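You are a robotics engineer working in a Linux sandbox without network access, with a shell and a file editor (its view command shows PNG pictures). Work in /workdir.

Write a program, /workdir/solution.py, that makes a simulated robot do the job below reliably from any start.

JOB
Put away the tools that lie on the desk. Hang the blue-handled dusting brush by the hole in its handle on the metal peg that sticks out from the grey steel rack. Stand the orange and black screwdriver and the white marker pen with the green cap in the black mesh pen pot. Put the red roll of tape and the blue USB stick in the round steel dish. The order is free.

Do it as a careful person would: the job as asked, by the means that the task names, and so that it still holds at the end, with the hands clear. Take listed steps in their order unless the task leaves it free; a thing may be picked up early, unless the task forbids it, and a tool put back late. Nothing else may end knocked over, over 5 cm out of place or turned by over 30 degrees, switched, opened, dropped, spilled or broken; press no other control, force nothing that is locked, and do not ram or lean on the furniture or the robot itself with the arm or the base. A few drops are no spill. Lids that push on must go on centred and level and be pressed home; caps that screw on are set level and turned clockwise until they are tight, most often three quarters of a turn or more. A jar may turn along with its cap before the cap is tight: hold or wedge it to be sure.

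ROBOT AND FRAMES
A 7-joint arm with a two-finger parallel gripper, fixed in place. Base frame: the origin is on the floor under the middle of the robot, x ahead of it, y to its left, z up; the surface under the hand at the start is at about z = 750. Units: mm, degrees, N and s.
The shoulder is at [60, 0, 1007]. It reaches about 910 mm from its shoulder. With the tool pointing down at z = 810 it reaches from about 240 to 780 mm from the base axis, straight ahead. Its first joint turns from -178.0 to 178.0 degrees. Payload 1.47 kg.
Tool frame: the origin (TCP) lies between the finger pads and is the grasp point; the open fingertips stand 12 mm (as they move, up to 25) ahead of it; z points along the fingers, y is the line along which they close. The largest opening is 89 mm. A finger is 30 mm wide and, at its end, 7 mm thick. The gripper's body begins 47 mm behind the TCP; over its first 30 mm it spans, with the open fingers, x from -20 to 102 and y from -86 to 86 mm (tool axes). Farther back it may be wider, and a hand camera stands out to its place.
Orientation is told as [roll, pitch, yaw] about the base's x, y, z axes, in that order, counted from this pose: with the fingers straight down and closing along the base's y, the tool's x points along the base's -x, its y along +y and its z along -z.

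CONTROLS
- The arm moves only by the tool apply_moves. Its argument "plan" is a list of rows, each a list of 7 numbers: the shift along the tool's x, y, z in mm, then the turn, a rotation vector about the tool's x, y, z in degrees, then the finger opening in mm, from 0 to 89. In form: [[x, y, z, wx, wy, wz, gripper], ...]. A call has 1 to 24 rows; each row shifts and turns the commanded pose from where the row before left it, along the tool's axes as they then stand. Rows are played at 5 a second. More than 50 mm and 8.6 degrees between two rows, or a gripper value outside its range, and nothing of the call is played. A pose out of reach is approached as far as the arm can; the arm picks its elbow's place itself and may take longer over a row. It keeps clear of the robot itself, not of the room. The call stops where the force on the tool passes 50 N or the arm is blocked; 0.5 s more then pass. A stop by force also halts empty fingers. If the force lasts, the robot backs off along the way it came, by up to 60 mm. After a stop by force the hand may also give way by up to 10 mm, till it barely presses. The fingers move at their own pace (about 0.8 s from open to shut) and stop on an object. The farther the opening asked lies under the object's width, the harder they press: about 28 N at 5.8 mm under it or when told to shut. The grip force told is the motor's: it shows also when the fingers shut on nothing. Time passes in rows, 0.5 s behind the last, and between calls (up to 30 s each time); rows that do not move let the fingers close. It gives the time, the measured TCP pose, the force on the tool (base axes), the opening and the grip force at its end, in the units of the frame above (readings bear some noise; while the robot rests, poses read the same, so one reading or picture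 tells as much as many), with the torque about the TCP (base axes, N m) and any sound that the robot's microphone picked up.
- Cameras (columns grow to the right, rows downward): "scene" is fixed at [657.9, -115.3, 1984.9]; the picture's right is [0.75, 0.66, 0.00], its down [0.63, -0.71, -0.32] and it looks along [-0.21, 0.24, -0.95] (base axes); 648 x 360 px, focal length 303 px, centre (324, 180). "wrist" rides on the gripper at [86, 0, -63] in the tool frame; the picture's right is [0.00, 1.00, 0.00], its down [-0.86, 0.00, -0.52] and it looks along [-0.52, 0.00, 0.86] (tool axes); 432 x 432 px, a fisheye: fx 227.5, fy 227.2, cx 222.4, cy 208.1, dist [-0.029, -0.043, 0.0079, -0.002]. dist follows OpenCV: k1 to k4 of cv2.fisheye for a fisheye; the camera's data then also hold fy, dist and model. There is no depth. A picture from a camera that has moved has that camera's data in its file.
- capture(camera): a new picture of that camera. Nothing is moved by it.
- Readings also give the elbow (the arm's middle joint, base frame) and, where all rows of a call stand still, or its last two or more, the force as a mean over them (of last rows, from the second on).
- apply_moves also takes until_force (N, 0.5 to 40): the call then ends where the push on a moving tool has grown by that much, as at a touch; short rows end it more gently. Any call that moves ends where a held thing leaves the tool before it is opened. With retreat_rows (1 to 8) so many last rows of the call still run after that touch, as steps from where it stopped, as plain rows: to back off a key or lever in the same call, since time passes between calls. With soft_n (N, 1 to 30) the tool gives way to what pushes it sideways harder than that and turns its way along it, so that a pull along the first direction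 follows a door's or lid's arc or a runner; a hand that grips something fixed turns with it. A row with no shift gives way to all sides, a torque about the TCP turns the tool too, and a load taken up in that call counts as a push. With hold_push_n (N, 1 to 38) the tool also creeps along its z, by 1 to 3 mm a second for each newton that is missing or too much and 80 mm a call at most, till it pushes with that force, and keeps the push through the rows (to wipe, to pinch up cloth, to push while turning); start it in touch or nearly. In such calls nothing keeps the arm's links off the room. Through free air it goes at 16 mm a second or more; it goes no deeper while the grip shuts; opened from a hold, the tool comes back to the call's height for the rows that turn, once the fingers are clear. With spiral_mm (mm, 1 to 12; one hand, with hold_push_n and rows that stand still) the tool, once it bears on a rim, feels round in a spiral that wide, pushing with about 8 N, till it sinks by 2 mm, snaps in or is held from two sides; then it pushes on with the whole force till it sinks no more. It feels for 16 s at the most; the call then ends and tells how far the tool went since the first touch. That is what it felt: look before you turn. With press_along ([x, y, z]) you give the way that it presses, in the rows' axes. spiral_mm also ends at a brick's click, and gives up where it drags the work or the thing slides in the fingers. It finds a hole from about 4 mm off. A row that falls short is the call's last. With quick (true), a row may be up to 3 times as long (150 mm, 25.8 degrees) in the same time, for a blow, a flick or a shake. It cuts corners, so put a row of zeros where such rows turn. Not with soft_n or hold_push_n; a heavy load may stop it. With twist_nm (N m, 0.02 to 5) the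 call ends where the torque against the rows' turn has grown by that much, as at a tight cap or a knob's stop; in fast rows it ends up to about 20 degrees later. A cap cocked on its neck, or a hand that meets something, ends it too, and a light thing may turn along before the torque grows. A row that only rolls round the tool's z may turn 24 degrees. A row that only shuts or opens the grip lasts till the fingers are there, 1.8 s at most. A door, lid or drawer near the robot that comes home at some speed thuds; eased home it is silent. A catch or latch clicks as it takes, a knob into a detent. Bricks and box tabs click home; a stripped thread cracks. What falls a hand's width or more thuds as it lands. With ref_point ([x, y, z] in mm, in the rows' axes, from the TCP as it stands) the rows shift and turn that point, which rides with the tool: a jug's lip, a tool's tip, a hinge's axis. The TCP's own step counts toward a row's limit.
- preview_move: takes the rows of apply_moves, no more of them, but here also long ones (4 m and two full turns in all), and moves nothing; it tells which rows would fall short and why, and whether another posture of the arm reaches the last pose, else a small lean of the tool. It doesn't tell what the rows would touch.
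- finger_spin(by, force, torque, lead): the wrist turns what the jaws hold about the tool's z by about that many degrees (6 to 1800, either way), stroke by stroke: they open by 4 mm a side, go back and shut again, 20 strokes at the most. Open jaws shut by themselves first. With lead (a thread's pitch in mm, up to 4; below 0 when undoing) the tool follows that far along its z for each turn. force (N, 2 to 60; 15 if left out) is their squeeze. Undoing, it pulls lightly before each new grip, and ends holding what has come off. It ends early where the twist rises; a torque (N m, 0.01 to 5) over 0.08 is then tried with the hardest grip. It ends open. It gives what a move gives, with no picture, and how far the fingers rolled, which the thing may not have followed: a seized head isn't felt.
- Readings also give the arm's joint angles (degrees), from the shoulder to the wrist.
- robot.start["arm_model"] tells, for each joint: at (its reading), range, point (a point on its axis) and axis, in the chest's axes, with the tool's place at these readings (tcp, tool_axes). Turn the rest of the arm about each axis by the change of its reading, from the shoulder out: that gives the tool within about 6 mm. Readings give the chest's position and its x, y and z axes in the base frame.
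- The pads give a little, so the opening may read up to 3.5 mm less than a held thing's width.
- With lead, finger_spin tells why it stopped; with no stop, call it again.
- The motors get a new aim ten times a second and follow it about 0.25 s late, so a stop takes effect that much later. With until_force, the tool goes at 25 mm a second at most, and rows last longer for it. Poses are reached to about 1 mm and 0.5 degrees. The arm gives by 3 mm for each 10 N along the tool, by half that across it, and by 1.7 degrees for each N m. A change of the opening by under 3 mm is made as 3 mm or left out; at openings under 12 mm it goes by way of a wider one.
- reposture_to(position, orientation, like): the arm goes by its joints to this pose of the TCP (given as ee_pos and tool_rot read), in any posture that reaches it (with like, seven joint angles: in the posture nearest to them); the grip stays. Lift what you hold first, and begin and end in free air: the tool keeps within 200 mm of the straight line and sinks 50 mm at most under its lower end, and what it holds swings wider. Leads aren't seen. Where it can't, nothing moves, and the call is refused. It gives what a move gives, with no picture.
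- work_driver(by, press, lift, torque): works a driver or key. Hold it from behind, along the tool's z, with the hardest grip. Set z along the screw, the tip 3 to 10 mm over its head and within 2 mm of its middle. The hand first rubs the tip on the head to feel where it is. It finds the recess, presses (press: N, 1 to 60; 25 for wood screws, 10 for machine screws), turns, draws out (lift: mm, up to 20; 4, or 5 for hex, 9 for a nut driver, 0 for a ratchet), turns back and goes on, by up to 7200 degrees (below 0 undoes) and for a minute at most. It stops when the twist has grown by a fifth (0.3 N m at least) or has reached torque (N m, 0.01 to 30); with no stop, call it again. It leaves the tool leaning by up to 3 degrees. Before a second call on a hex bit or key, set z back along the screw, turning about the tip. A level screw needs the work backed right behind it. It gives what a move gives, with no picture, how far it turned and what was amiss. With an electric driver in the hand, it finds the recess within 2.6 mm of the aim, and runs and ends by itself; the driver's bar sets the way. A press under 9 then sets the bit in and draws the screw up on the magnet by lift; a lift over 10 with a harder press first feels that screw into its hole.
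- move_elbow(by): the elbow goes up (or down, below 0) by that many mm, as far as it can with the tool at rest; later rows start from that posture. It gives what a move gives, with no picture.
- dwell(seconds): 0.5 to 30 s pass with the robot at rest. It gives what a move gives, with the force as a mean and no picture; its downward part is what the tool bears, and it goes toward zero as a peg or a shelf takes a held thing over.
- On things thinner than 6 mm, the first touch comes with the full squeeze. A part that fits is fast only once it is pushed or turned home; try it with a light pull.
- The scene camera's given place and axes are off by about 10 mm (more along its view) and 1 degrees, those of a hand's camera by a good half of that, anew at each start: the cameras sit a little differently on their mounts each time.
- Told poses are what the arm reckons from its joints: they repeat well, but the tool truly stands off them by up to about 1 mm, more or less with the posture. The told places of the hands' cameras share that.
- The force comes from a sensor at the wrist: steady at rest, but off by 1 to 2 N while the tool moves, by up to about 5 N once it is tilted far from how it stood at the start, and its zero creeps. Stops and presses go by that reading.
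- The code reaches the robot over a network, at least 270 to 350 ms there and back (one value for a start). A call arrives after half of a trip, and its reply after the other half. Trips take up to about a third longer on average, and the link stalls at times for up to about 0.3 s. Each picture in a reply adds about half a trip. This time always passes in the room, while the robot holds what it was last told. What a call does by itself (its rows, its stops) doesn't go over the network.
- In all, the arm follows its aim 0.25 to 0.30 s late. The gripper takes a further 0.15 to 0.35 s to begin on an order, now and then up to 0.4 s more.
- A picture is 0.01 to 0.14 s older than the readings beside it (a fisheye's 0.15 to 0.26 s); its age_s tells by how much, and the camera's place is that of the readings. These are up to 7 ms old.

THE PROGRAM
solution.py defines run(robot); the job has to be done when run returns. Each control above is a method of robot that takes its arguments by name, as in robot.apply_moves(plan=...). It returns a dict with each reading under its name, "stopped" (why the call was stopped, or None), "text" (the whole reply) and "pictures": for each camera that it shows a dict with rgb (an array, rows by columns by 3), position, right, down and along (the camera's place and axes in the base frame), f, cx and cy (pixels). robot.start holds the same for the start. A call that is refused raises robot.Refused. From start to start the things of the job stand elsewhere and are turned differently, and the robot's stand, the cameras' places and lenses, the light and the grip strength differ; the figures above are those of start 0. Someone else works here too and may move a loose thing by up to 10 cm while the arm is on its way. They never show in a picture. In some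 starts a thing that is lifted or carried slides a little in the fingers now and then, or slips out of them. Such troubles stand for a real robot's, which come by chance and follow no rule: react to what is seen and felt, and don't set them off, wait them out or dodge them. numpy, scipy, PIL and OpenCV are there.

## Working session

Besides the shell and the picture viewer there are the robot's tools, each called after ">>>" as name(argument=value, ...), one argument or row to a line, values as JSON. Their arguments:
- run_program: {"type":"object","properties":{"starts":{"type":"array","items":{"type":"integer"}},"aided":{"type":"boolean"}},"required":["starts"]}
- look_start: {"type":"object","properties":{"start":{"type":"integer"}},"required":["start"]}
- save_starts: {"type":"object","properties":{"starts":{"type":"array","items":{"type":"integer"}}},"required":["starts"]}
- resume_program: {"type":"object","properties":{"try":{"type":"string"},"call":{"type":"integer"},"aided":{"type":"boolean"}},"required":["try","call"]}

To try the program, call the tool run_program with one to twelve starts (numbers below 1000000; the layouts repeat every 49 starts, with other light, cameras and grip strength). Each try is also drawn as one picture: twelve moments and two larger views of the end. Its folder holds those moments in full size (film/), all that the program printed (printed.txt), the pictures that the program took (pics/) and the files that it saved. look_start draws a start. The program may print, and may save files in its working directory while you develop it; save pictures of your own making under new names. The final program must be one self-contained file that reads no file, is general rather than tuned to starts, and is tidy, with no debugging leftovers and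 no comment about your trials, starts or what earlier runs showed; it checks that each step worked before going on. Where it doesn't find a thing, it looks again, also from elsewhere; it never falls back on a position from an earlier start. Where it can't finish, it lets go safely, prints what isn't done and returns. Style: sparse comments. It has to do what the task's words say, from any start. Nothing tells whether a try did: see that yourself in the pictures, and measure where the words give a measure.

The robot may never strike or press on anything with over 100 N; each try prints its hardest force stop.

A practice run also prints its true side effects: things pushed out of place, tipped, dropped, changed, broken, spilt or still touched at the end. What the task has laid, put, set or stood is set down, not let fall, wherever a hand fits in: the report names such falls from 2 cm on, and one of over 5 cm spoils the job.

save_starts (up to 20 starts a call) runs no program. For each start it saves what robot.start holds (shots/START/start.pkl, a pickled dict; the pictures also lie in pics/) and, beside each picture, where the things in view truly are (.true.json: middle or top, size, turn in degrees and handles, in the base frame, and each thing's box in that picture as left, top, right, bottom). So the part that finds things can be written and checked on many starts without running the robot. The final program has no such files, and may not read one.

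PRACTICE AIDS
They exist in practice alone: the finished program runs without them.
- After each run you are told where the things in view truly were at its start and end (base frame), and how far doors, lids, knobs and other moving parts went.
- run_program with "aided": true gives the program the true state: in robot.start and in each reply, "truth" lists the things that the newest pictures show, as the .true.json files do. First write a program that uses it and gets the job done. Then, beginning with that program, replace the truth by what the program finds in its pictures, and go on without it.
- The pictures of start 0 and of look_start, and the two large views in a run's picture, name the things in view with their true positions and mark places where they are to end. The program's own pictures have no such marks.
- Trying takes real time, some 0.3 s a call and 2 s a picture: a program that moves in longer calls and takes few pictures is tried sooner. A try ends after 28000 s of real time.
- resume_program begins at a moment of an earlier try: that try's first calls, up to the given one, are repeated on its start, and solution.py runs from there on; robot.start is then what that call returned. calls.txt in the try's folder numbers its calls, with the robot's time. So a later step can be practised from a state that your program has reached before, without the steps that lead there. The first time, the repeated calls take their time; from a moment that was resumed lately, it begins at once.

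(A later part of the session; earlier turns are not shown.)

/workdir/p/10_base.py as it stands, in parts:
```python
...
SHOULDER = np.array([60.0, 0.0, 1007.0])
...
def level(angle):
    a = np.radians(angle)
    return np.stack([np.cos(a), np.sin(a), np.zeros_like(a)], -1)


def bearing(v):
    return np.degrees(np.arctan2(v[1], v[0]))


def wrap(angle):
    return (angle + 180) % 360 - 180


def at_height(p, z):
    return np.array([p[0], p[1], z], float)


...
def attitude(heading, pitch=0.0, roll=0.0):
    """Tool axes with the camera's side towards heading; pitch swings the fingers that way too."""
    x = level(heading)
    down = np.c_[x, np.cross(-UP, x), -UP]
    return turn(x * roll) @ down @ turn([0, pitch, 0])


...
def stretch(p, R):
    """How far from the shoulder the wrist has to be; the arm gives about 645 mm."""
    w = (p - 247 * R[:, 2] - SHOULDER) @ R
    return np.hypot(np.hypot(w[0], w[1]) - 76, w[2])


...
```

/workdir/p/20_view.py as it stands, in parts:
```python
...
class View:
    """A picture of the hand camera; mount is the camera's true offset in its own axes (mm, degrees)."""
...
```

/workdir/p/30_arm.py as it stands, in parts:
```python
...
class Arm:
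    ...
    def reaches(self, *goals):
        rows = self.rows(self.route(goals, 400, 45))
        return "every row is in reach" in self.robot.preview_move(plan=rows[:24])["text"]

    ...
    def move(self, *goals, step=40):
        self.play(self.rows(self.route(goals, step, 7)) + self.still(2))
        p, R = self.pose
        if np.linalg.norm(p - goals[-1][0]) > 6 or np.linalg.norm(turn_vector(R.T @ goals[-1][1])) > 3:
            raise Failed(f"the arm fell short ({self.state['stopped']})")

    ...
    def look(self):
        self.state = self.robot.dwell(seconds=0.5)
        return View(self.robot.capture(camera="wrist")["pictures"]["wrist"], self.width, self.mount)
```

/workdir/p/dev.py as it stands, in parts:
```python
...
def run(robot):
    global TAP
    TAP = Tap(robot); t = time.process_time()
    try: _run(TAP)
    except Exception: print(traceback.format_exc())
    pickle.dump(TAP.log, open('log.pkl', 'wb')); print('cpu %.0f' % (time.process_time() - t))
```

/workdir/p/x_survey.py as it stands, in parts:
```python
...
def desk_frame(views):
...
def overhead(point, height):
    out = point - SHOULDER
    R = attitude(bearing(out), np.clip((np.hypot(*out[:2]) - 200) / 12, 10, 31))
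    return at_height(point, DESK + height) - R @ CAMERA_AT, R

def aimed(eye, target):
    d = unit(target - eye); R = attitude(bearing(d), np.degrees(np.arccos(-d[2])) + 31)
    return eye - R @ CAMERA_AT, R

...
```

View /workdir/v/a.png

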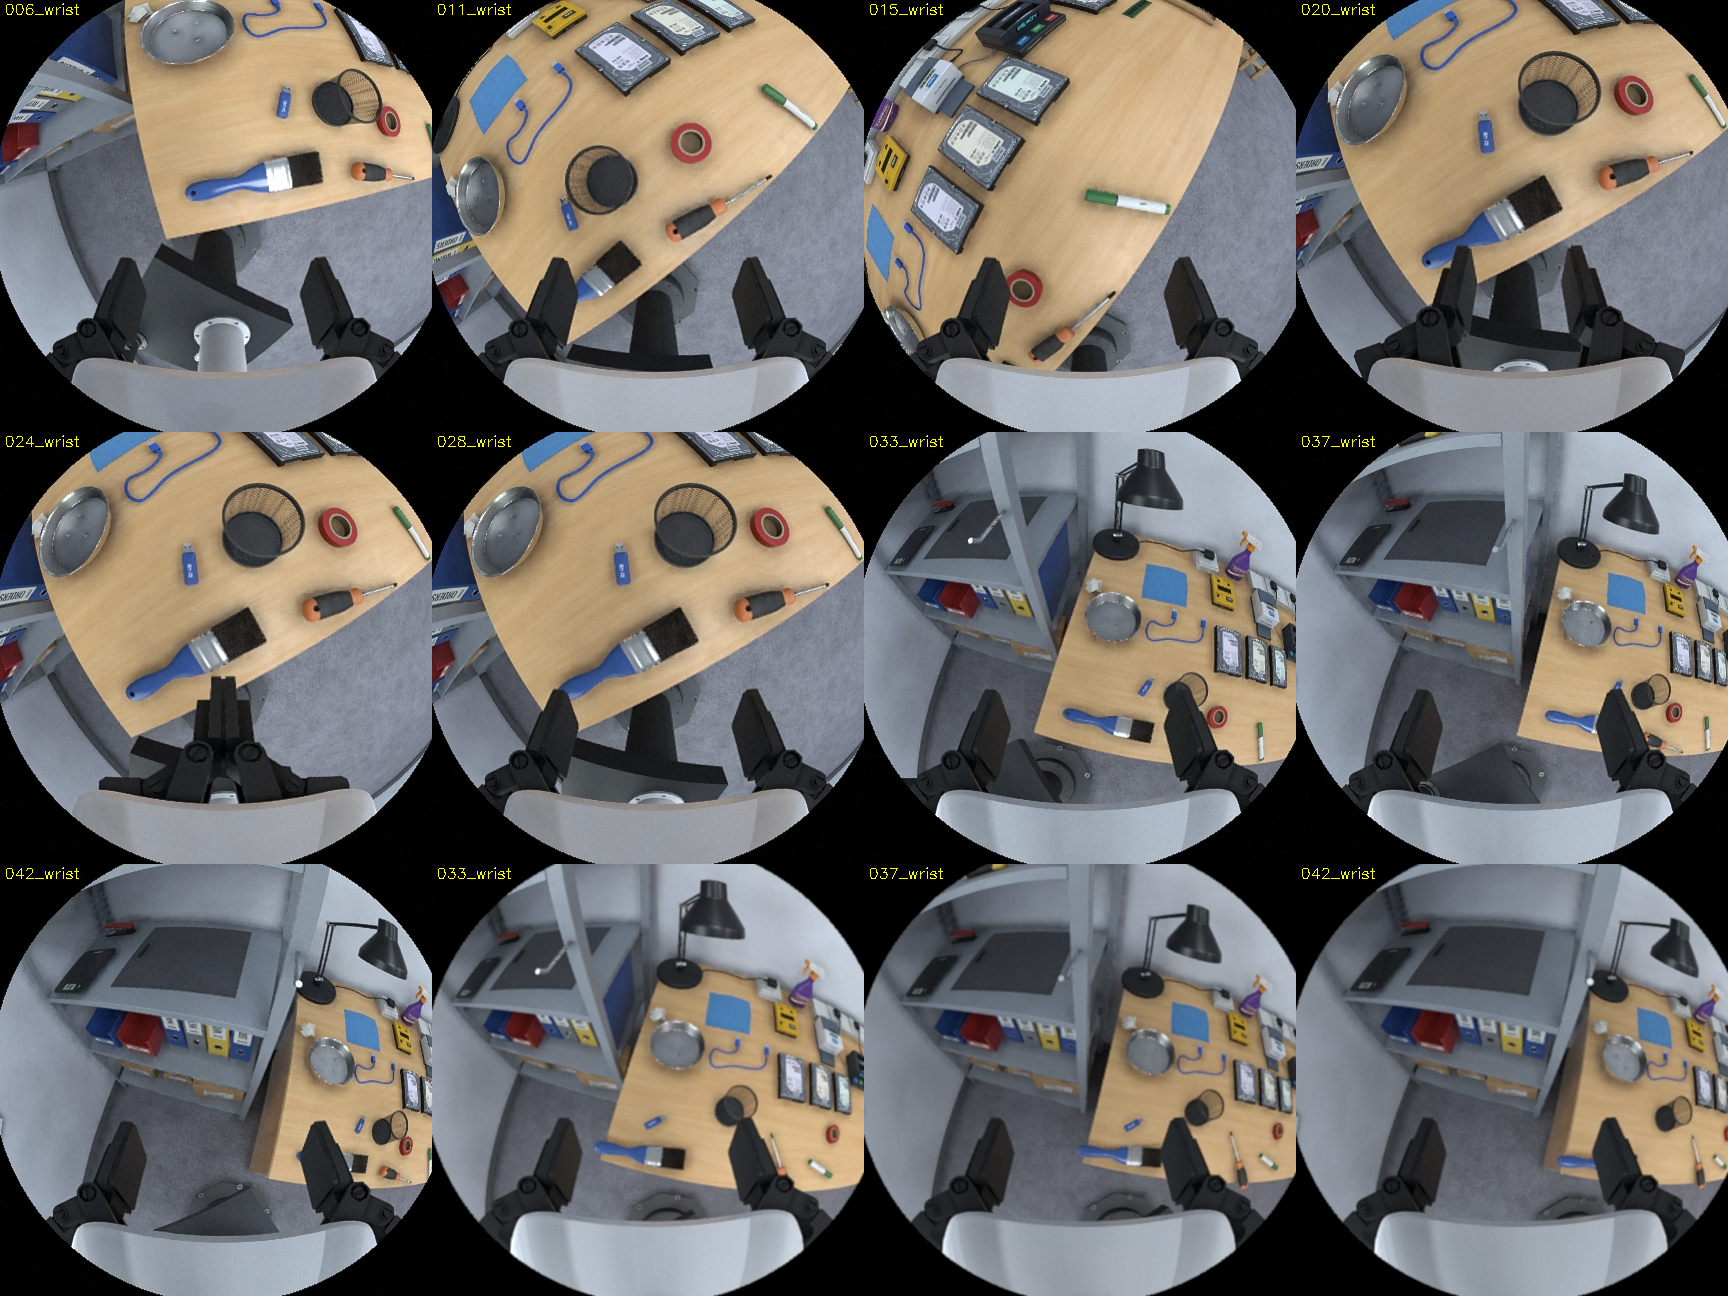

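```bash
cd /workdir; ls; ls p runs shots | head -120; cat p/10_base.py p/20_view.py p/30_arm.py
```

```text
cam0.py
crop.py
mo.py
mont.py
p
pics
runs
shots
solution.py
src
start0
t10.py
t11.py
t2.py
t3.py
t4.py
t5.py
t6.py
t7.py
t8.py
t9.py
tab.py
v
p:
10_base.py
20_view.py
30_arm.py
dev.py
x_survey.py

runs:
002_start1
004_start0
005_start0
006_start0
007_start0
008_start0
009_start0
010_start0
011_start0
012_start0
013_start0
014_start0
015_start0
016_start0
017_start0
018_start0
019_start0
019_start10
019_start15
019_start19
019_start2
019_start27

shots:
0
1
10
11
12
13
14
15
16
17
18
19
2
20
21
22
23
24
25
26
27
28
29
3
30
31
32
33
34
35
36
37
38
39
4
5
6
7
8
9
"""Puts away the tools on the desk: brush on the peg, pens in the pot, tape and USB stick in the dish."""
import itertools

import cv2
import numpy as np
from scipy import ndimage
from scipy.optimize import least_squares
from scipy.spatial.transform import Rotation

DESK = 750.0
UP = np.array([0.0, 0.0, 1.0])
SHOULDER = np.array([60.0, 0.0, 1007.0])
CAMERA_AT = np.array([86.2, 0.0, -63.2])
CAMERA_AXES = Rotation.from_euler("xyz", [-31.05, 0, 90], degrees=True).as_matrix()
OPEN = 89.0


class Failed(Exception):
    """A step did not work."""


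# ---------------------------------------------------------------- geometry

def unit(v):
    v = np.asarray(v, float)
    return v / np.linalg.norm(v)


def turn(vector):
    return Rotation.from_rotvec(vector, degrees=True).as_matrix()


def turn_vector(matrix):
    return Rotation.from_matrix(matrix).as_rotvec(degrees=True)


def level(angle):
    a = np.radians(angle)
    return np.stack([np.cos(a), np.sin(a), np.zeros_like(a)], -1)


def bearing(v):
    return np.degrees(np.arctan2(v[1], v[0]))


def wrap(angle):
    return (angle + 180) % 360 - 180


def at_height(p, z):
    return np.array([p[0], p[1], z], float)


def grid(*axes):
    return np.stack(np.meshgrid(*axes, indexing="ij"), -1).reshape(-1, len(axes)).astype(float)


def attitude(heading, pitch=0.0, roll=0.0):
    """Tool axes with the camera's side towards heading; pitch swings the fingers that way too."""
    x = level(heading)
    down = np.c_[x, np.cross(-UP, x), -UP]
    return turn(x * roll) @ down @ turn([0, pitch, 0])


def split(R):
    """The tool's lean off the vertical, as a turn vector, and its heading."""
    axis = np.cross(-UP, R[:, 2])
    lean = axis / (np.linalg.norm(axis) + 1e-12) * np.degrees(np.arccos(np.clip(-R[2, 2], -1, 1)))
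    return lean, bearing(turn(-lean) @ R[:, 0])


def stretch(p, R):
    """How far from the shoulder the wrist has to be; the arm gives about 645 mm."""
    w = (p - 247 * R[:, 2] - SHOULDER) @ R
    return np.hypot(np.hypot(w[0], w[1]) - 76, w[2])


def fingertip(width):
    """How far the fingertips stand ahead of the TCP."""
    return 55 * np.sqrt(1 - (max(width / 2 - 9, 0) / 55) ** 2) - 29.9


# ---------------------------------------------------------------- pictures

class View:
    """A picture of the hand camera; mount is the camera's true offset in its own axes (mm, degrees)."""

    def __init__(self, picture, width, mount):
        self.rgb = picture["rgb"].astype(np.float32)
        self.width = width
        self.focal = np.array([picture["f"], picture["fy"]])
        self.centre = np.array([picture["cx"], picture["cy"]])
        self.dist = picture["dist"]
        told = Rotation.from_matrix(np.c_[picture["right"], picture["down"], picture["along"]]).as_matrix()
        self.axes = told @ CAMERA_AXES.T
        self.tcp = np.array(picture["position"]) - self.axes @ CAMERA_AT
        self.set_mount(mount)

    def set_mount(self, mount):
        self.p = self.tcp + self.axes @ (CAMERA_AT + CAMERA_AXES @ mount[:3])
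        self.R = self.axes @ CAMERA_AXES @ turn(mount[3:])

    def to_base(self, points):
        return self.tcp + np.asarray(points, float) @ self.axes.T

    def bend(self, angle):
        a, k = angle * angle, self.dist
        return 1 + a * (k[0] + a * (k[1] + a * (k[2] + a * k[3])))

    def project(self, points):
        q = (np.asarray(points) - self.p) @ self.R
        r = np.hypot(q[..., 0], q[..., 1]) + 1e-9
        angle = np.minimum(np.arctan2(r, q[..., 2]), 1.4)
        return q[..., :2] * (angle * self.bend(angle) / r)[..., None] * self.focal + self.centre

    def ray(self, pixels):
        m = (np.asarray(pixels, float) - self.centre) / self.focal
        angle = seen = np.linalg.norm(m, axis=-1, keepdims=True) + 1e-9
        for _ in range(10):
            angle = np.minimum(seen / self.bend(angle), 1.4)
        return np.concatenate([m * np.sin(angle) / seen, np.cos(angle)], -1) @ self.R.T

    def hit(self, pixels, z):
        d = self.ray(pixels)
        return self.p + d * (z - self.p[2]) / np.minimum(d[..., 2:], -1e-3)

    def sample(self, image, points):
        px = self.project(points)
        return ndimage.map_coordinates(image, [px[..., 1], px[..., 0]], order=1)


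# ---------------------------------------------------------------- arm

class Arm:
    def __init__(self, robot):
        self.robot = robot
        self.state = robot.start
        self.opening = OPEN
        self.mount = np.zeros(6)

    @property
    def pose(self):
        R = Rotation.from_euler("xyz", self.state["tool_rot"], degrees=True).as_matrix()
        return np.array(self.state["ee_pos"], float), R * [-1, 1, -1]

    @property
    def width(self):
        return self.state["grip_width"]

    @property
    def force(self):
        return np.array(self.state.get("mean force", self.state["contact_force"]), float)

    def route(self, goals, step, angle):
        """Poses through the goals; the hand turns the way that keeps the last joint off its limits."""
        p, R = self.pose
        lean, heading = split(R)
        roll = -self.state["joint angles"][6]
        twist = roll + wrap(heading - bearing(p - SHOULDER) - roll)
        poses = [(p, R)]
        for p1, R1 in goals:
            lean1, heading1 = split(R1)
            twist1 = wrap(heading1 - bearing(p1 - SHOULDER))
            if abs(twist1 - twist) > 300 and abs(twist1) > 150:
                twist1 = twist + wrap(twist1 - twist)
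            swing = twist1 - twist + wrap(bearing(p1 - SHOULDER) - bearing(p - SHOULDER))
            count = 1 + int(max(np.linalg.norm(p1 - p) / step, np.hypot(swing, np.linalg.norm(lean1 - lean)) / angle))
            for t in np.arange(1, count + 1) / count:
                poses.append((p + t * (p1 - p), turn(lean + t * (lean1 - lean)) @ attitude(heading + t * swing)))
            p, lean, heading, twist = p1, lean1, heading1, twist1
        return poses

    def rows(self, poses):
        return [[*((p1 - p) @ R).tolist(), *turn_vector(R.T @ R1).tolist(), self.opening]
                for (p, R), (p1, R1) in zip(poses, poses[1:])]

    def reaches(self, *goals):
        rows = self.rows(self.route(goals, 400, 45))
        return "every row is in reach" in self.robot.preview_move(plan=rows[:24])["text"]

    def play(self, rows, **options):
        for i in range(0, len(rows), 24):
            self.state = self.robot.apply_moves(plan=rows[i:i + 24], **options)
            if self.state["stopped"]:
                return False
        return True

    def still(self, count):
        return [[0, 0, 0, 0, 0, 0, self.opening]] * count

    def move(self, *goals, step=40):
        self.play(self.rows(self.route(goals, step, 7)) + self.still(2))
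        p, R = self.pose
        if np.linalg.norm(p - goals[-1][0]) > 6 or np.linalg.norm(turn_vector(R.T @ goals[-1][1])) > 3:
            raise Failed(f"the arm fell short ({self.state['stopped']})")

    def grip(self, opening):
        self.opening = float(opening)
        self.play(self.still(1))

    def look(self):
        self.state = self.robot.dwell(seconds=0.5)
        return View(self.robot.capture(camera="wrist")["pictures"]["wrist"], self.width, self.mount)
```

```bash
cd /workdir; cat p/x_survey.py p/dev.py; cat mo.py crop.py; cat shots/0/pics/*wrist.true.json | head -150
```

```text
def wood_of(view):
    hsv = cv2.cvtColor(view.rgb / 255, cv2.COLOR_RGB2HSV)
    m = (hsv[..., 0] > 18) & (hsv[..., 0] < 48) & (hsv[..., 1] > .25) & (hsv[..., 1] < .7) & (hsv[..., 2] > .35)
    n = np.log((cv2.GaussianBlur(view.rgb, (0, 0), 0.7) + 4) / (np.median(view.rgb[m], 0) + 4))
    return ((abs(n[..., 0] - n[..., 1]) < .09) & (abs(n[..., 2] - n[..., 1]) < .14) & (abs(n[..., 1]) < .3)).astype(np.float32)

def desk_frame(views):
    P = grid(np.arange(-300, 1100, 4), np.arange(-900, 1000, 4), [DESK]); P = P[np.hypot(P[:, 0], P[:, 1]) < 1000]
    P = P[sum(v.sample(wood_of(v), P) for v in views) > 0.5]
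    def edge(d):
        h, e = np.histogram(d, np.arange(-1000, 1000, 2)); s = np.convolve(h, [1] * 10 + [-1] * 10, 'same'); return s.max(), e[s.argmax()]
    a = max(np.arange(-90, 120, 0.5), key=lambda a: edge(P @ level(a))[0] * (edge(P @ level(a))[1] > 100))
    v, u = level(a), level(a - 90); front = edge(P @ v)[1]
    left = edge(P[P @ v < front + 400] @ u)[1]
    return front * v + left * u + DESK * UP, u, v

def overhead(point, height):
    out = point - SHOULDER
    R = attitude(bearing(out), np.clip((np.hypot(*out[:2]) - 200) / 12, 10, 31))
    return at_height(point, DESK + height) - R @ CAMERA_AT, R

def aimed(eye, target):
    d = unit(target - eye); R = attitude(bearing(d), np.degrees(np.arccos(-d[2])) + 31)
    return eye - R @ CAMERA_AT, R

def run(robot):
    arm = Arm(robot)
    o, u, v = desk_frame([View(robot.start['pictures']['wrist'], 89, arm.mount)])
    print(o, bearing(u))
    p, R = arm.pose
    first = at_height(o + 250 * u + 100 * v, p[2])
    arm.move((first, R))
    for a in (120, 370, 620):
        g = overhead(o + a * u + 120 * v, 350)
        print(round(stretch(*g)), arm.reaches(g), end=' '); arm.move(g); arm.look(); print(np.round(arm.state['joint angles']))
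    g = overhead(o + 250 * u + 120 * v, 300); arm.move(g)
    for w in (50, 0, 89):
        arm.grip(w); arm.look()
    for a, b, z in ((120, 30, 1300), (0, 0, 1330), (-120, 0, 1300)):
        R = attitude(bearing(v) + 15, 55); g = (at_height(o + a * u + b * v, z) - R @ CAMERA_AT, R)
        print(round(stretch(*g)), arm.reaches(g), end=' '); arm.move(g); arm.look(); print(np.round(arm.state['joint angles']))


# ---- development wrapper
import pickle, time, traceback
np.set_printoptions(precision=1, suppress=True, linewidth=200)
class Tap:
    def __init__(s, robot):
        s.r = robot; s.start = robot.start; s.Refused = robot.Refused; s.log = []; s.last = robot.start; s.n = 0
        if 'pictures' in s.start and 'grip_width' in s.start: s.keep(s.start)
    def keep(s, out):
        if 'wrist' in out['pictures']:
            s.log.append(dict(pic=out['pictures']['wrist'], truth=out.get('truth'), n=s.n, state={k: v for k, v in s.last.items() if k not in ('pictures', 'truth', 'text')}))
    def __getattr__(s, name):
        def call(**kw):
            out = getattr(s.r, name)(**kw); s.n += 1
            if 'ee_pos' in out: s.last = out
            if name == 'capture': s.keep(out)
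            if out.get('stopped') and 'until_force' not in kw: print('   [%d] stopped:' % s.n, out['stopped'])
            return out
        return call
_run = run
def run(robot):
    global TAP
    TAP = Tap(robot); t = time.process_time()
    try: _run(TAP)
    except Exception: print(traceback.format_exc())
    pickle.dump(TAP.log, open('log.pkl', 'wb')); print('cpu %.0f' % (time.process_time() - t))
import sys,glob,cv2,numpy as np
# usage: mo.py out cols scale files...
out,cols,sc=sys.argv[1],int(sys.argv[2]),float(sys.argv[3])
ims=[]
for f in sys.argv[4:]:
    im=cv2.imread(f); im=cv2.resize(im,None,fx=sc,fy=sc,interpolation=cv2.INTER_CUBIC if sc>1 else cv2.INTER_AREA)
    cv2.putText(im,f.split('/')[-1][:-4],(4,14),0,0.5,(0,255,255),1); ims.append(im)
H=max(i.shape[0] for i in ims);W=max(i.shape[1] for i in ims)
ims=[cv2.copyMakeBorder(i,0,H-i.shape[0],0,W-i.shape[1],0) for i in ims]
while len(ims)%cols: ims.append(np.zeros_like(ims[0]))
cv2.imwrite(out,np.vstack([np.hstack(ims[i:i+cols]) for i in range(0,len(ims),cols)]))
import cv2,numpy as np,glob,sys
fs=sys.argv[6:]; cx,cy,h,cols=map(int,sys.argv[2:6])
ims=[]; S=1560//cols
for f in fs:
    im=cv2.imread(f)[cy-h:cy+h,cx-h:cx+h]; im=cv2.resize(im,(S,S),interpolation=cv2.INTER_CUBIC); cv2.putText(im,f[-13:-10],(3,14),0,.5,(0,255,255)); ims.append(im)
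while len(ims)%cols: ims.append(ims[0]*0)
cv2.imwrite(sys.argv[1],np.vstack([np.hstack(ims[i:i+cols]) for i in range(0,len(ims),cols)]))
{"time_s": 0.0, "things": [{"name": "dusting brush", "centre": [382.0, 142.0, 758.0], "size": [220.0, 51.0, 17.0], "yaw": -45.0, "tilt": 0, "foot_top_z": [750.0, 767.0], "handles": [[336.0, 187.0, 758.0]], "box": [185, 126, 253, 189]}, {"name": "rack peg", "top": [332.0, 446.0, 1124.0], "size": [20.0, 80.0], "yaw": -45.0}, {"name": "cross screwdriver", "centre": [547.0, -75.0, 765.0], "size": [204.0, 34.0, 31.0], "yaw": -57.0, "tilt": 0, "foot_top_z": [750.0, 781.0], "handles": [[516.0, -28.0, 765.0]], "box": [129, 189, 177, 222]}, {"name": "pen pot", "centre": [568.0, 102.0, 799.0], "size": [80.0, 80.0, 98.0], "yaw": -159.0, "tilt": 0, "foot_top_z": [750.0, 848.0], "box": [190, 201, 220, 243]}, {"name": "marker pen", "centre": [740.0, -209.0, 759.0], "size": [135.0, 20.0, 18.0], "yaw": 69.0, "tilt": 0, "foot_top_z": [750.0, 768.0], "box": [110, 243, 144, 259]}, {"name": "insulating tape", "centre": [635.0, -15.0, 759.0], "size": [62.0, 62.0, 19.0], "yaw": 80.0, "tilt": 0, "foot_top_z": [750.0, 769.0], "box": [162, 222, 183, 241]}, {"name": "steel parts dish", "centre": [534.0, 371.0, 771.0], "size": [150.0, 146.0, 42.0], "yaw": -45.0, "tilt": 0, "foot_top_z": [750.0, 792.0], "box": [272, 186, 319, 230]}, {"name": "usb stick", "centre": [513.0, 173.0, 754.0], "size": [58.0, 18.0, 9.0], "yaw": 22.0, "tilt": 0, "foot_top_z": [750.0, 759.0], "box": [224, 189, 235, 205]}]}
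```

```bash
cd /workdir; ls runs/019_start0 runs/019_start0/pics; python3 mo.py v/a.png 4 0.9 runs/019_start0/pics/*wrist.png; python3 mo.py v/b.png 4 0.9 runs/019_start15/pics/*wrist.png
```

```text
runs/019_start0:
calls.txt
film
film.png
log.pkl
pics
printed.txt
solution.py

runs/019_start0/pics:
000_scene.json
000_scene.png
000_wrist.json
000_wrist.png
006_wrist.json
006_wrist.png
011_wrist.json
011_wrist.png
015_wrist.json
015_wrist.png
020_wrist.json
020_wrist.png
024_wrist.json
024_wrist.png
028_wrist.json
028_wrist.png
033_wrist.json
033_wrist.png
037_wrist.json
037_wrist.png
042_wrist.json
042_wrist.png
```

View /workdir/v/a.png

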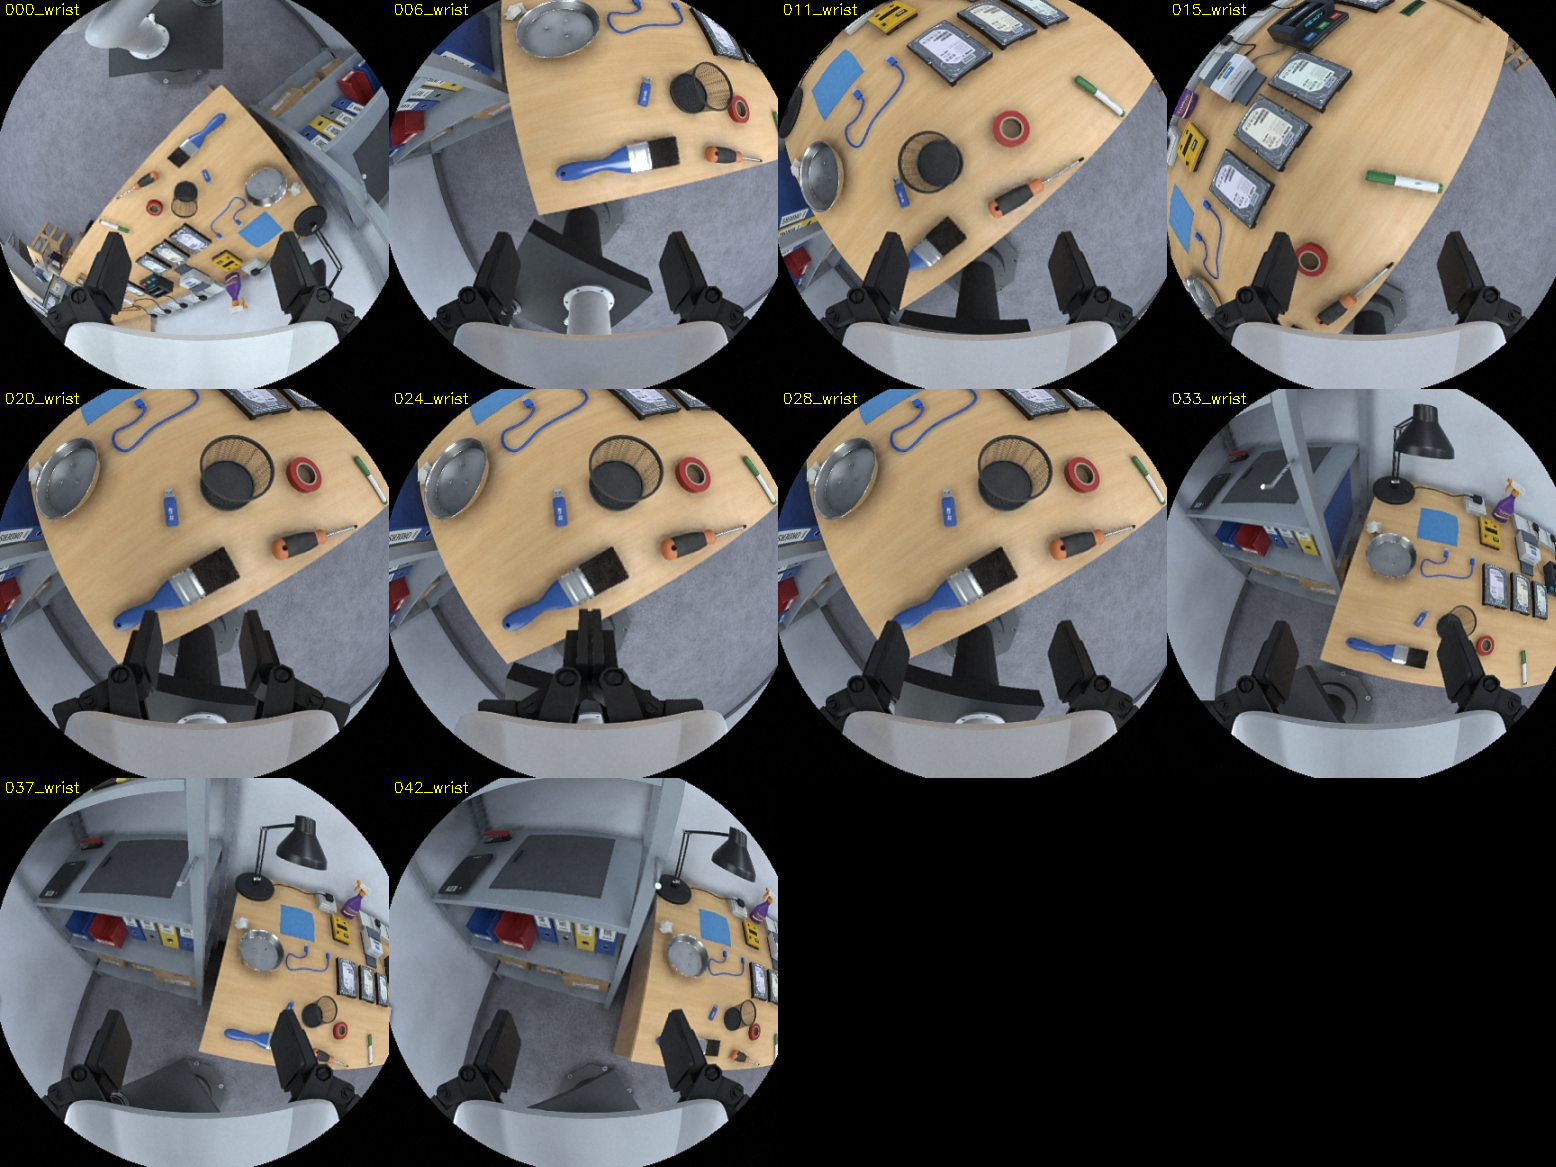

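```bash
cd /workdir; cat > t12.py <<'E'
import pickle,json,glob,numpy as np
exec(open('p/10_base.py').read())
np.set_printoptions(precision=0,suppress=True,linewidth=220)
for s in range(40):
    st=pickle.load(open(f'shots/{s}/start.pkl','rb'))
    T={}
    for f in glob.glob(f'shots/{s}/pics/*.true.json'):
        for t in json.load(open(f))['things']: T[t['name']]=t
    if 'rack peg' not in T: print(s,'nopeg'); continue
    pg=T['rack peg']; u=level(pg['yaw']); v=level(pg['yaw']+90); o=np.array(pg['top'])+79*u-254*v
    F=lambda p:np.array([(np.array(p)-o)@u,(np.array(p)-o)@v])
    def d(n):
        t=T.get(n)
        return '%4.0f %3.0f %4.0f'%(*F(t['centre']),wrap(t['yaw']-pg['yaw'])) if t else '     -       '
    print('%2d'%s,'%4.0f'%pg['yaw'],'sh',F(SHOULDER),'tcp',F(st['ee_pos']),int(st['ee_pos'][2]),'J7 %4.0f'%st['joint angles'][6],'|',' | '.join(d(n) for n in('dusting brush','cross screwdriver','marker pen','insulating tape','usb stick','pen pot')))
E
python3 t12.py
```

```text
 0  -45 sh [  44. -254.] tcp [95. 10.] 1281 J7 -137 |  171  74    0 |  441  38  -12 |  673  79  114 |  461 142  125 |  242 189   67 |  331 178 -114
 1  -45 sh [  44. -254.] tcp [115.   4.] 1304 J7 -139 |  200  60  -21 |  439  81  -36 |  634  83   16 |  623 181  -43 |  176 212  135 |  356 232 -116
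 2  -90 sh [ -49. -236.] tcp [51.  9.] 1314 J7  152 |  171  74    0 |  449 108  179 |  532 157  173 |  451 224    0 |   95 171  -92 |  307 204   25
 3  -45 sh [  -6. -304.] tcp [ 209. -156.] 1278 J7 -141 |  153  73    2 |  462  48 -161 |  473 168  129 |  615 102   99 |  175 214  148 |  352 249  -53
 4  -90 sh [   1. -286.] tcp [-40.  66.] 1249 J7 -147 |  187  88   11 |  423 104 -170 |  648 198  163 |  577  93    1 |  127 172  -12 |  249 241 -176
 5  -45 sh [  43. -304.] tcp [ 300. -231.] 1293 J7  147 |  125 102  -15 |  516  74  -58 |  641 144  -94 |  451 224    0 |  219 202   13 |  327 182  -80
 6  -45 sh [  43. -304.] tcp [ 279. -187.] 1271 J7  152 |  105  87  -64 |  447  83   -1 |  638 179    4 |  504 217   72 |  205 161  -91 |  282 166   17
 7  -45 sh [  43. -353.] tcp [103. -92.] 1299 J7 -139 |  127  58   10 |  640 113  -41 |  449  55 -150 |  485 202 -142 |  191 217  -46 |  289 170   81
 8  -45 sh [  43. -353.] tcp [ 252. -197.] 1288 J7 -139 |   96  88 -177 |  533  74 -176 |  322  20    4 |  555 159  178 |  149 161 -137 |  423 203   15
 9  -45 sh [  94. -303.] tcp [20. 45.] 1253 J7 -123 |   86 115   -8 |  323  57 -173 |  675 171  133 |  553 210 -151 |  244 214  -48 |  342 242  -22
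10  -45 sh [ 343. -304.] tcp [ 95. -13.] 1237 J7  -95 |   92  45    6 |  468  74  118 |  644  72  -21 |  685 190  168 |  108 132   43 |  290 202  133
11  -45 sh [  94. -303.] tcp [155. -43.] 1272 J7 -137 |  171  74    0 |  506  62  163 |  369 195  -78 |  546 179  113 |  170 172  147 |  283 185   88
12  -90 sh [   1. -236.] tcp [179.  53.] 1238 J7  147 |  142  70    2 |  416  52   29 |  651 149   47 |  505 183 -146 |  150 146   42 |  299 192  125
13  -45 sh [  94. -303.] tcp [147. 121.] 1193 J7 -142 |  132  98  167 |  545  58    0 |  637 183   86 |  490 142  -60 |  267 200  173 |  364 147  -94
14  -45 sh [  -6. -353.] tcp [-43. -75.] 1287 J7 -129 |  171  74    0 |  431  34  167 |  559 163   33 |  350 155  -89 |  130 121    0 |  239 175   12
15  -90 sh [   1. -236.] tcp [-84.  72.] 1257 J7 -140 |  102  87  -85 |  342 153  179 |  568 159  -48 |  376  37   87 |  274 102 -155 |  341 235   75
16  -45 sh [  43. -304.] tcp [ 235. -127.] 1318 J7 -143 |  195 134    0 |  557  58 -168 |  525 224   -7 |  399  49   -7 |  222 225 -116 |  355 223  -79
17  -45 sh [  94. -303.] tcp [259. -26.] 1220 J7 -139 |   74 113 -108 |  409  64  164 |  607  46  134 |  644 183   10 |  191 185    0 |  307 214  -49
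18  -45 sh [  44. -254.] tcp [-87.  11.] 1306 J7 -109 |  122 107   10 |  432  64    0 |  469 212  -20 |  605 157 -179 |  169 225 -106 |  335 242  -65
19  -45 sh [  43. -304.] tcp [243. -39.] 1223 J7 -140 |   80 134 -102 |  594  35  177 |  306 219 -166 |  644 180   97 |  204 149  102 |  361  63  -77
20  -45 sh [  43. -304.] tcp [-136.   41.] 1241 J7 -108 |  178  44  -10 |  578  79  -85 |  464 216 -150 |  475  66  156 |  207 145   38 |  325 171   25
21  -45 sh [  94. -303.] tcp [190. -57.] 1276 J7 -138 |  190  48   -5 |  564  41 -172 |  382  48  -49 |  420 216  -43 |  121 167 -126 |  285 204  172
22  -45 sh [  43. -353.] tcp [ 250. -194.] 1284 J7 -138 |  191  53  -23 |  547 121  -79 |  621 103   98 |  420 178  -97 |  123 222   63 |  295 249   29
23  -45 sh [ 344. -303.] tcp [403.  92.] 1194 J7 -143 |  114  74 -159 |  446  96 -172 |  683 138   39 |  511 200   74 |   98 200  140 |  386 198 -107
24  -45 sh [  43. -353.] tcp [ 331. -184.] 1238 J7  132 |  137 123  178 |  363 187  -91 |  587 103  -92 |  505  64 -162 |   96 215   85 |  284 241   -1
25  -45 sh [ 393. -254.] tcp [443. 159.] 1244 J7 -142 |  132  58  179 |  526  47    8 |  516 148   26 |  669 193 -148 |  174 209   89 |  317 244  104
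26  -45 sh [  43. -353.] tcp [ 14. -76.] 1274 J7 -129 |   96 105    2 |  429  81  175 |  605  70  108 |  602 204  -24 |  161 216   33 |  341 197 -122
27  -45 sh [  43. -304.] tcp [ 425. -152.] 1217 J7  155 |   85  93   -4 |  629  95  -60 |  380  85   93 |  446 173  -99 |  251 149  -20 |  484  64 -173
28  -45 sh [  43. -353.] tcp [104. -92.] 1310 J7 -140 |  112  86   84 |  509  53   -8 |  617 165  -55 |  349  96   86 |  209 133  -54 |  293 243  -53
29  -45 sh [  43. -353.] tcp [172. -71.] 1270 J7 -140 |  137 108    0 |  431  64    0 |  471 186   64 |  603 121  -33 |  156 224  166 |  338 176  -12
30  -45 sh [  43. -353.] tcp [241. -71.] 1240 J7 -141 |  239 183   86 |  468  29 -179 |  489 177   67 |  593 222 -101 |  102 234  -27 |  330 158   -1
31  -45 sh [  44. -254.] tcp [ 381. -162.] 1260 J7  148 |  183  91   -3 |  410  90 -178 |  598 185  154 |  649  80   65 |   98 195 -112 |  248 198   -4
32  -45 sh [  94. -303.] tcp [-10.  41.] 1262 J7 -119 |   87 134  110 |  403  81 -179 |  628  87   52 |  526 212   12 |  192 211 -176 |  300 193  110
33  -45 sh [ 144. -304.] tcp [-17.  16.] 1248 J7 -108 |  195  43   15 |  482  84    4 |  528 141   10 |  671 184  105 |  148 146 -112 |  287 216  122
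34  -45 sh [  94. -353.] tcp [-111.   24.] 1194 J7 -107 |  161  42   11 |  548  36    0 |  547 159   12 |  670 150   18 |  135 202  160 |  300 166 -116
35  -45 sh [  43. -304.] tcp [43. 43.] 1278 J7 -135 |  205  55   -4 |  508  81  164 |  596 154    2 |  486 224  -94 |  116 206 -156 |  308 237  -74
36  -45 sh [ 243. -303.] tcp [468. -60.] 1214 J7 -142 |  162  43 -175 |  534  67  -13 |  663 184  -43 |  468 183 -101 |  178 221  -46 |  351 240   27
37  -45 sh [  -6. -304.] tcp [ 58. -45.] 1286 J7 -139 |   98 102 -179 |  363  82 -178 |  599 140  122 |  442 195    3 |  134 209   63 |  341 199 -167
38  -45 sh [  43. -304.] tcp [155. -66.] 1278 J7 -137 |  115  91  175 |  463  83   75 |  549 186  101 |  634 121  127 |  245 168 -176 |  351 154   30
39  -45 sh [  43. -304.] tcp [125. -51.] 1241 J7 -136 |  151  52   13 |  446  58   25 |  636 108   35 |  337 201  -98 |  123 161   88 |  231 178 -107
```

```bash
cd /workdir; python3 - <<'E'
import pickle,json,glob
for s in range(0,40,4):
    st=pickle.load(open(f'shots/{s}/start.pkl','rb'))
    T=json.load(open(glob.glob(f'shots/{s}/pics/*scene.true.json')[0]))['things']
    print(s,st['chest position'],[t['foot_top_z'] for t in T if 'foot_top_z' in t][:3],[t['size'] for t in T][:3])
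E
python3 - <<'E'
s=open('/workdir/p/x_survey.py').read()
i=s.index('def run(robot)')
s=s[:i]+'''def run(robot):
    arm = Arm(robot)
    o, u, v = desk_frame([View(robot.start['pictures']['wrist'], 89, arm.mount)])
    p, R = arm.pose
    first = at_height(o + 300 * u + 80 * v, p[2])
    arm.move((first, attitude(bearing(first - SHOULDER), 20)))
    a = arm.state['joint angles']; arm.state = robot.move_elbow(by=300); print(np.round(a), np.round(arm.state['joint angles']))
    for a, b in ((580, 130), (360, 150), (140, 190)):
        g = overhead(o + a * u + b * v, 350)
        print(round(stretch(*g)), end=' '); arm.move(g); arm.look()
    for a, b, z in ((130, 60, 1250), (110, 30, 1330), (30, 20, 1290), (40, 60, 1200), (-120, 20, 1290)):
        g = aimed(at_height(o + a * u + b * v, z), at_height(o - 80 * u + 230 * v, 1060))
        ok = arm.reaches(g)
        print(round(stretch(*g)), ok, end=' ')
        if ok: arm.move(g); arm.look()
    print(np.round(arm.state['joint angles']))
'''
open('/workdir/p/x_survey.py','w').write(s)
E
cat p/10_base.py p/20_view.py p/30_arm.py p/x_survey.py p/dev.py > solution.py
```

```text
0 [0.1, 0.0, 1007.0] [[750.0, 767.0], [750.0, 781.0], [750.0, 848.0]] [[220.0, 51.0, 17.0], [20.0, 80.0], [204.0, 34.0, 31.0]]
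4 [-0.0, 0.1, 1006.9] [[750.0, 767.0], [750.0, 781.0], [750.0, 848.0]] [[220.0, 51.0, 17.0], [20.0, 80.0], [204.0, 34.0, 31.0]]
8 [0.1, -0.1, 1007.0] [[750.0, 767.0], [750.0, 781.0], [750.0, 848.0]] [[220.0, 51.0, 17.0], [20.0, 80.0], [204.0, 34.0, 31.0]]
12 [0.1, -0.1, 1007.1] [[750.0, 767.0], [750.0, 781.0], [750.0, 848.0]] [[220.0, 51.0, 17.0], [20.0, 80.0], [204.0, 34.0, 31.0]]
16 [-0.1, 0.0, 1007.1] [[750.0, 767.0], [750.0, 781.0], [750.0, 848.0]] [[220.0, 51.0, 17.0], [20.0, 80.0], [204.0, 34.0, 31.0]]
20 [-0.2, -0.1, 1006.9] [[750.0, 767.0], [750.0, 781.0], [750.0, 848.0]] [[220.0, 51.0, 17.0], [20.0, 80.0], [204.0, 34.0, 31.0]]
24 [0.0, -0.2, 1007.1] [[750.0, 767.0], [750.0, 781.0], [750.0, 848.0]] [[220.0, 51.0, 17.0], [20.0, 80.0], [204.0, 34.0, 31.0]]
28 [0.1, 0.0, 1007.0] [[750.0, 767.0], [750.0, 781.0], [750.0, 848.0]] [[220.0, 51.0, 17.0], [20.0, 80.0], [204.0, 34.0, 31.0]]
32 [-0.0, 0.3, 1007.1] [[750.0, 767.0], [750.0, 781.0], [750.0, 848.0]] [[220.0, 51.0, 17.0], [20.0, 80.0], [204.0, 34.0, 31.0]]
36 [0.1, 0.1, 1007.0] [[750.0, 767.0], [750.0, 781.0], [750.0, 848.0]] [[220.0, 51.0, 17.0], [20.0, 80.0], [204.0, 34.0, 31.0]]
```

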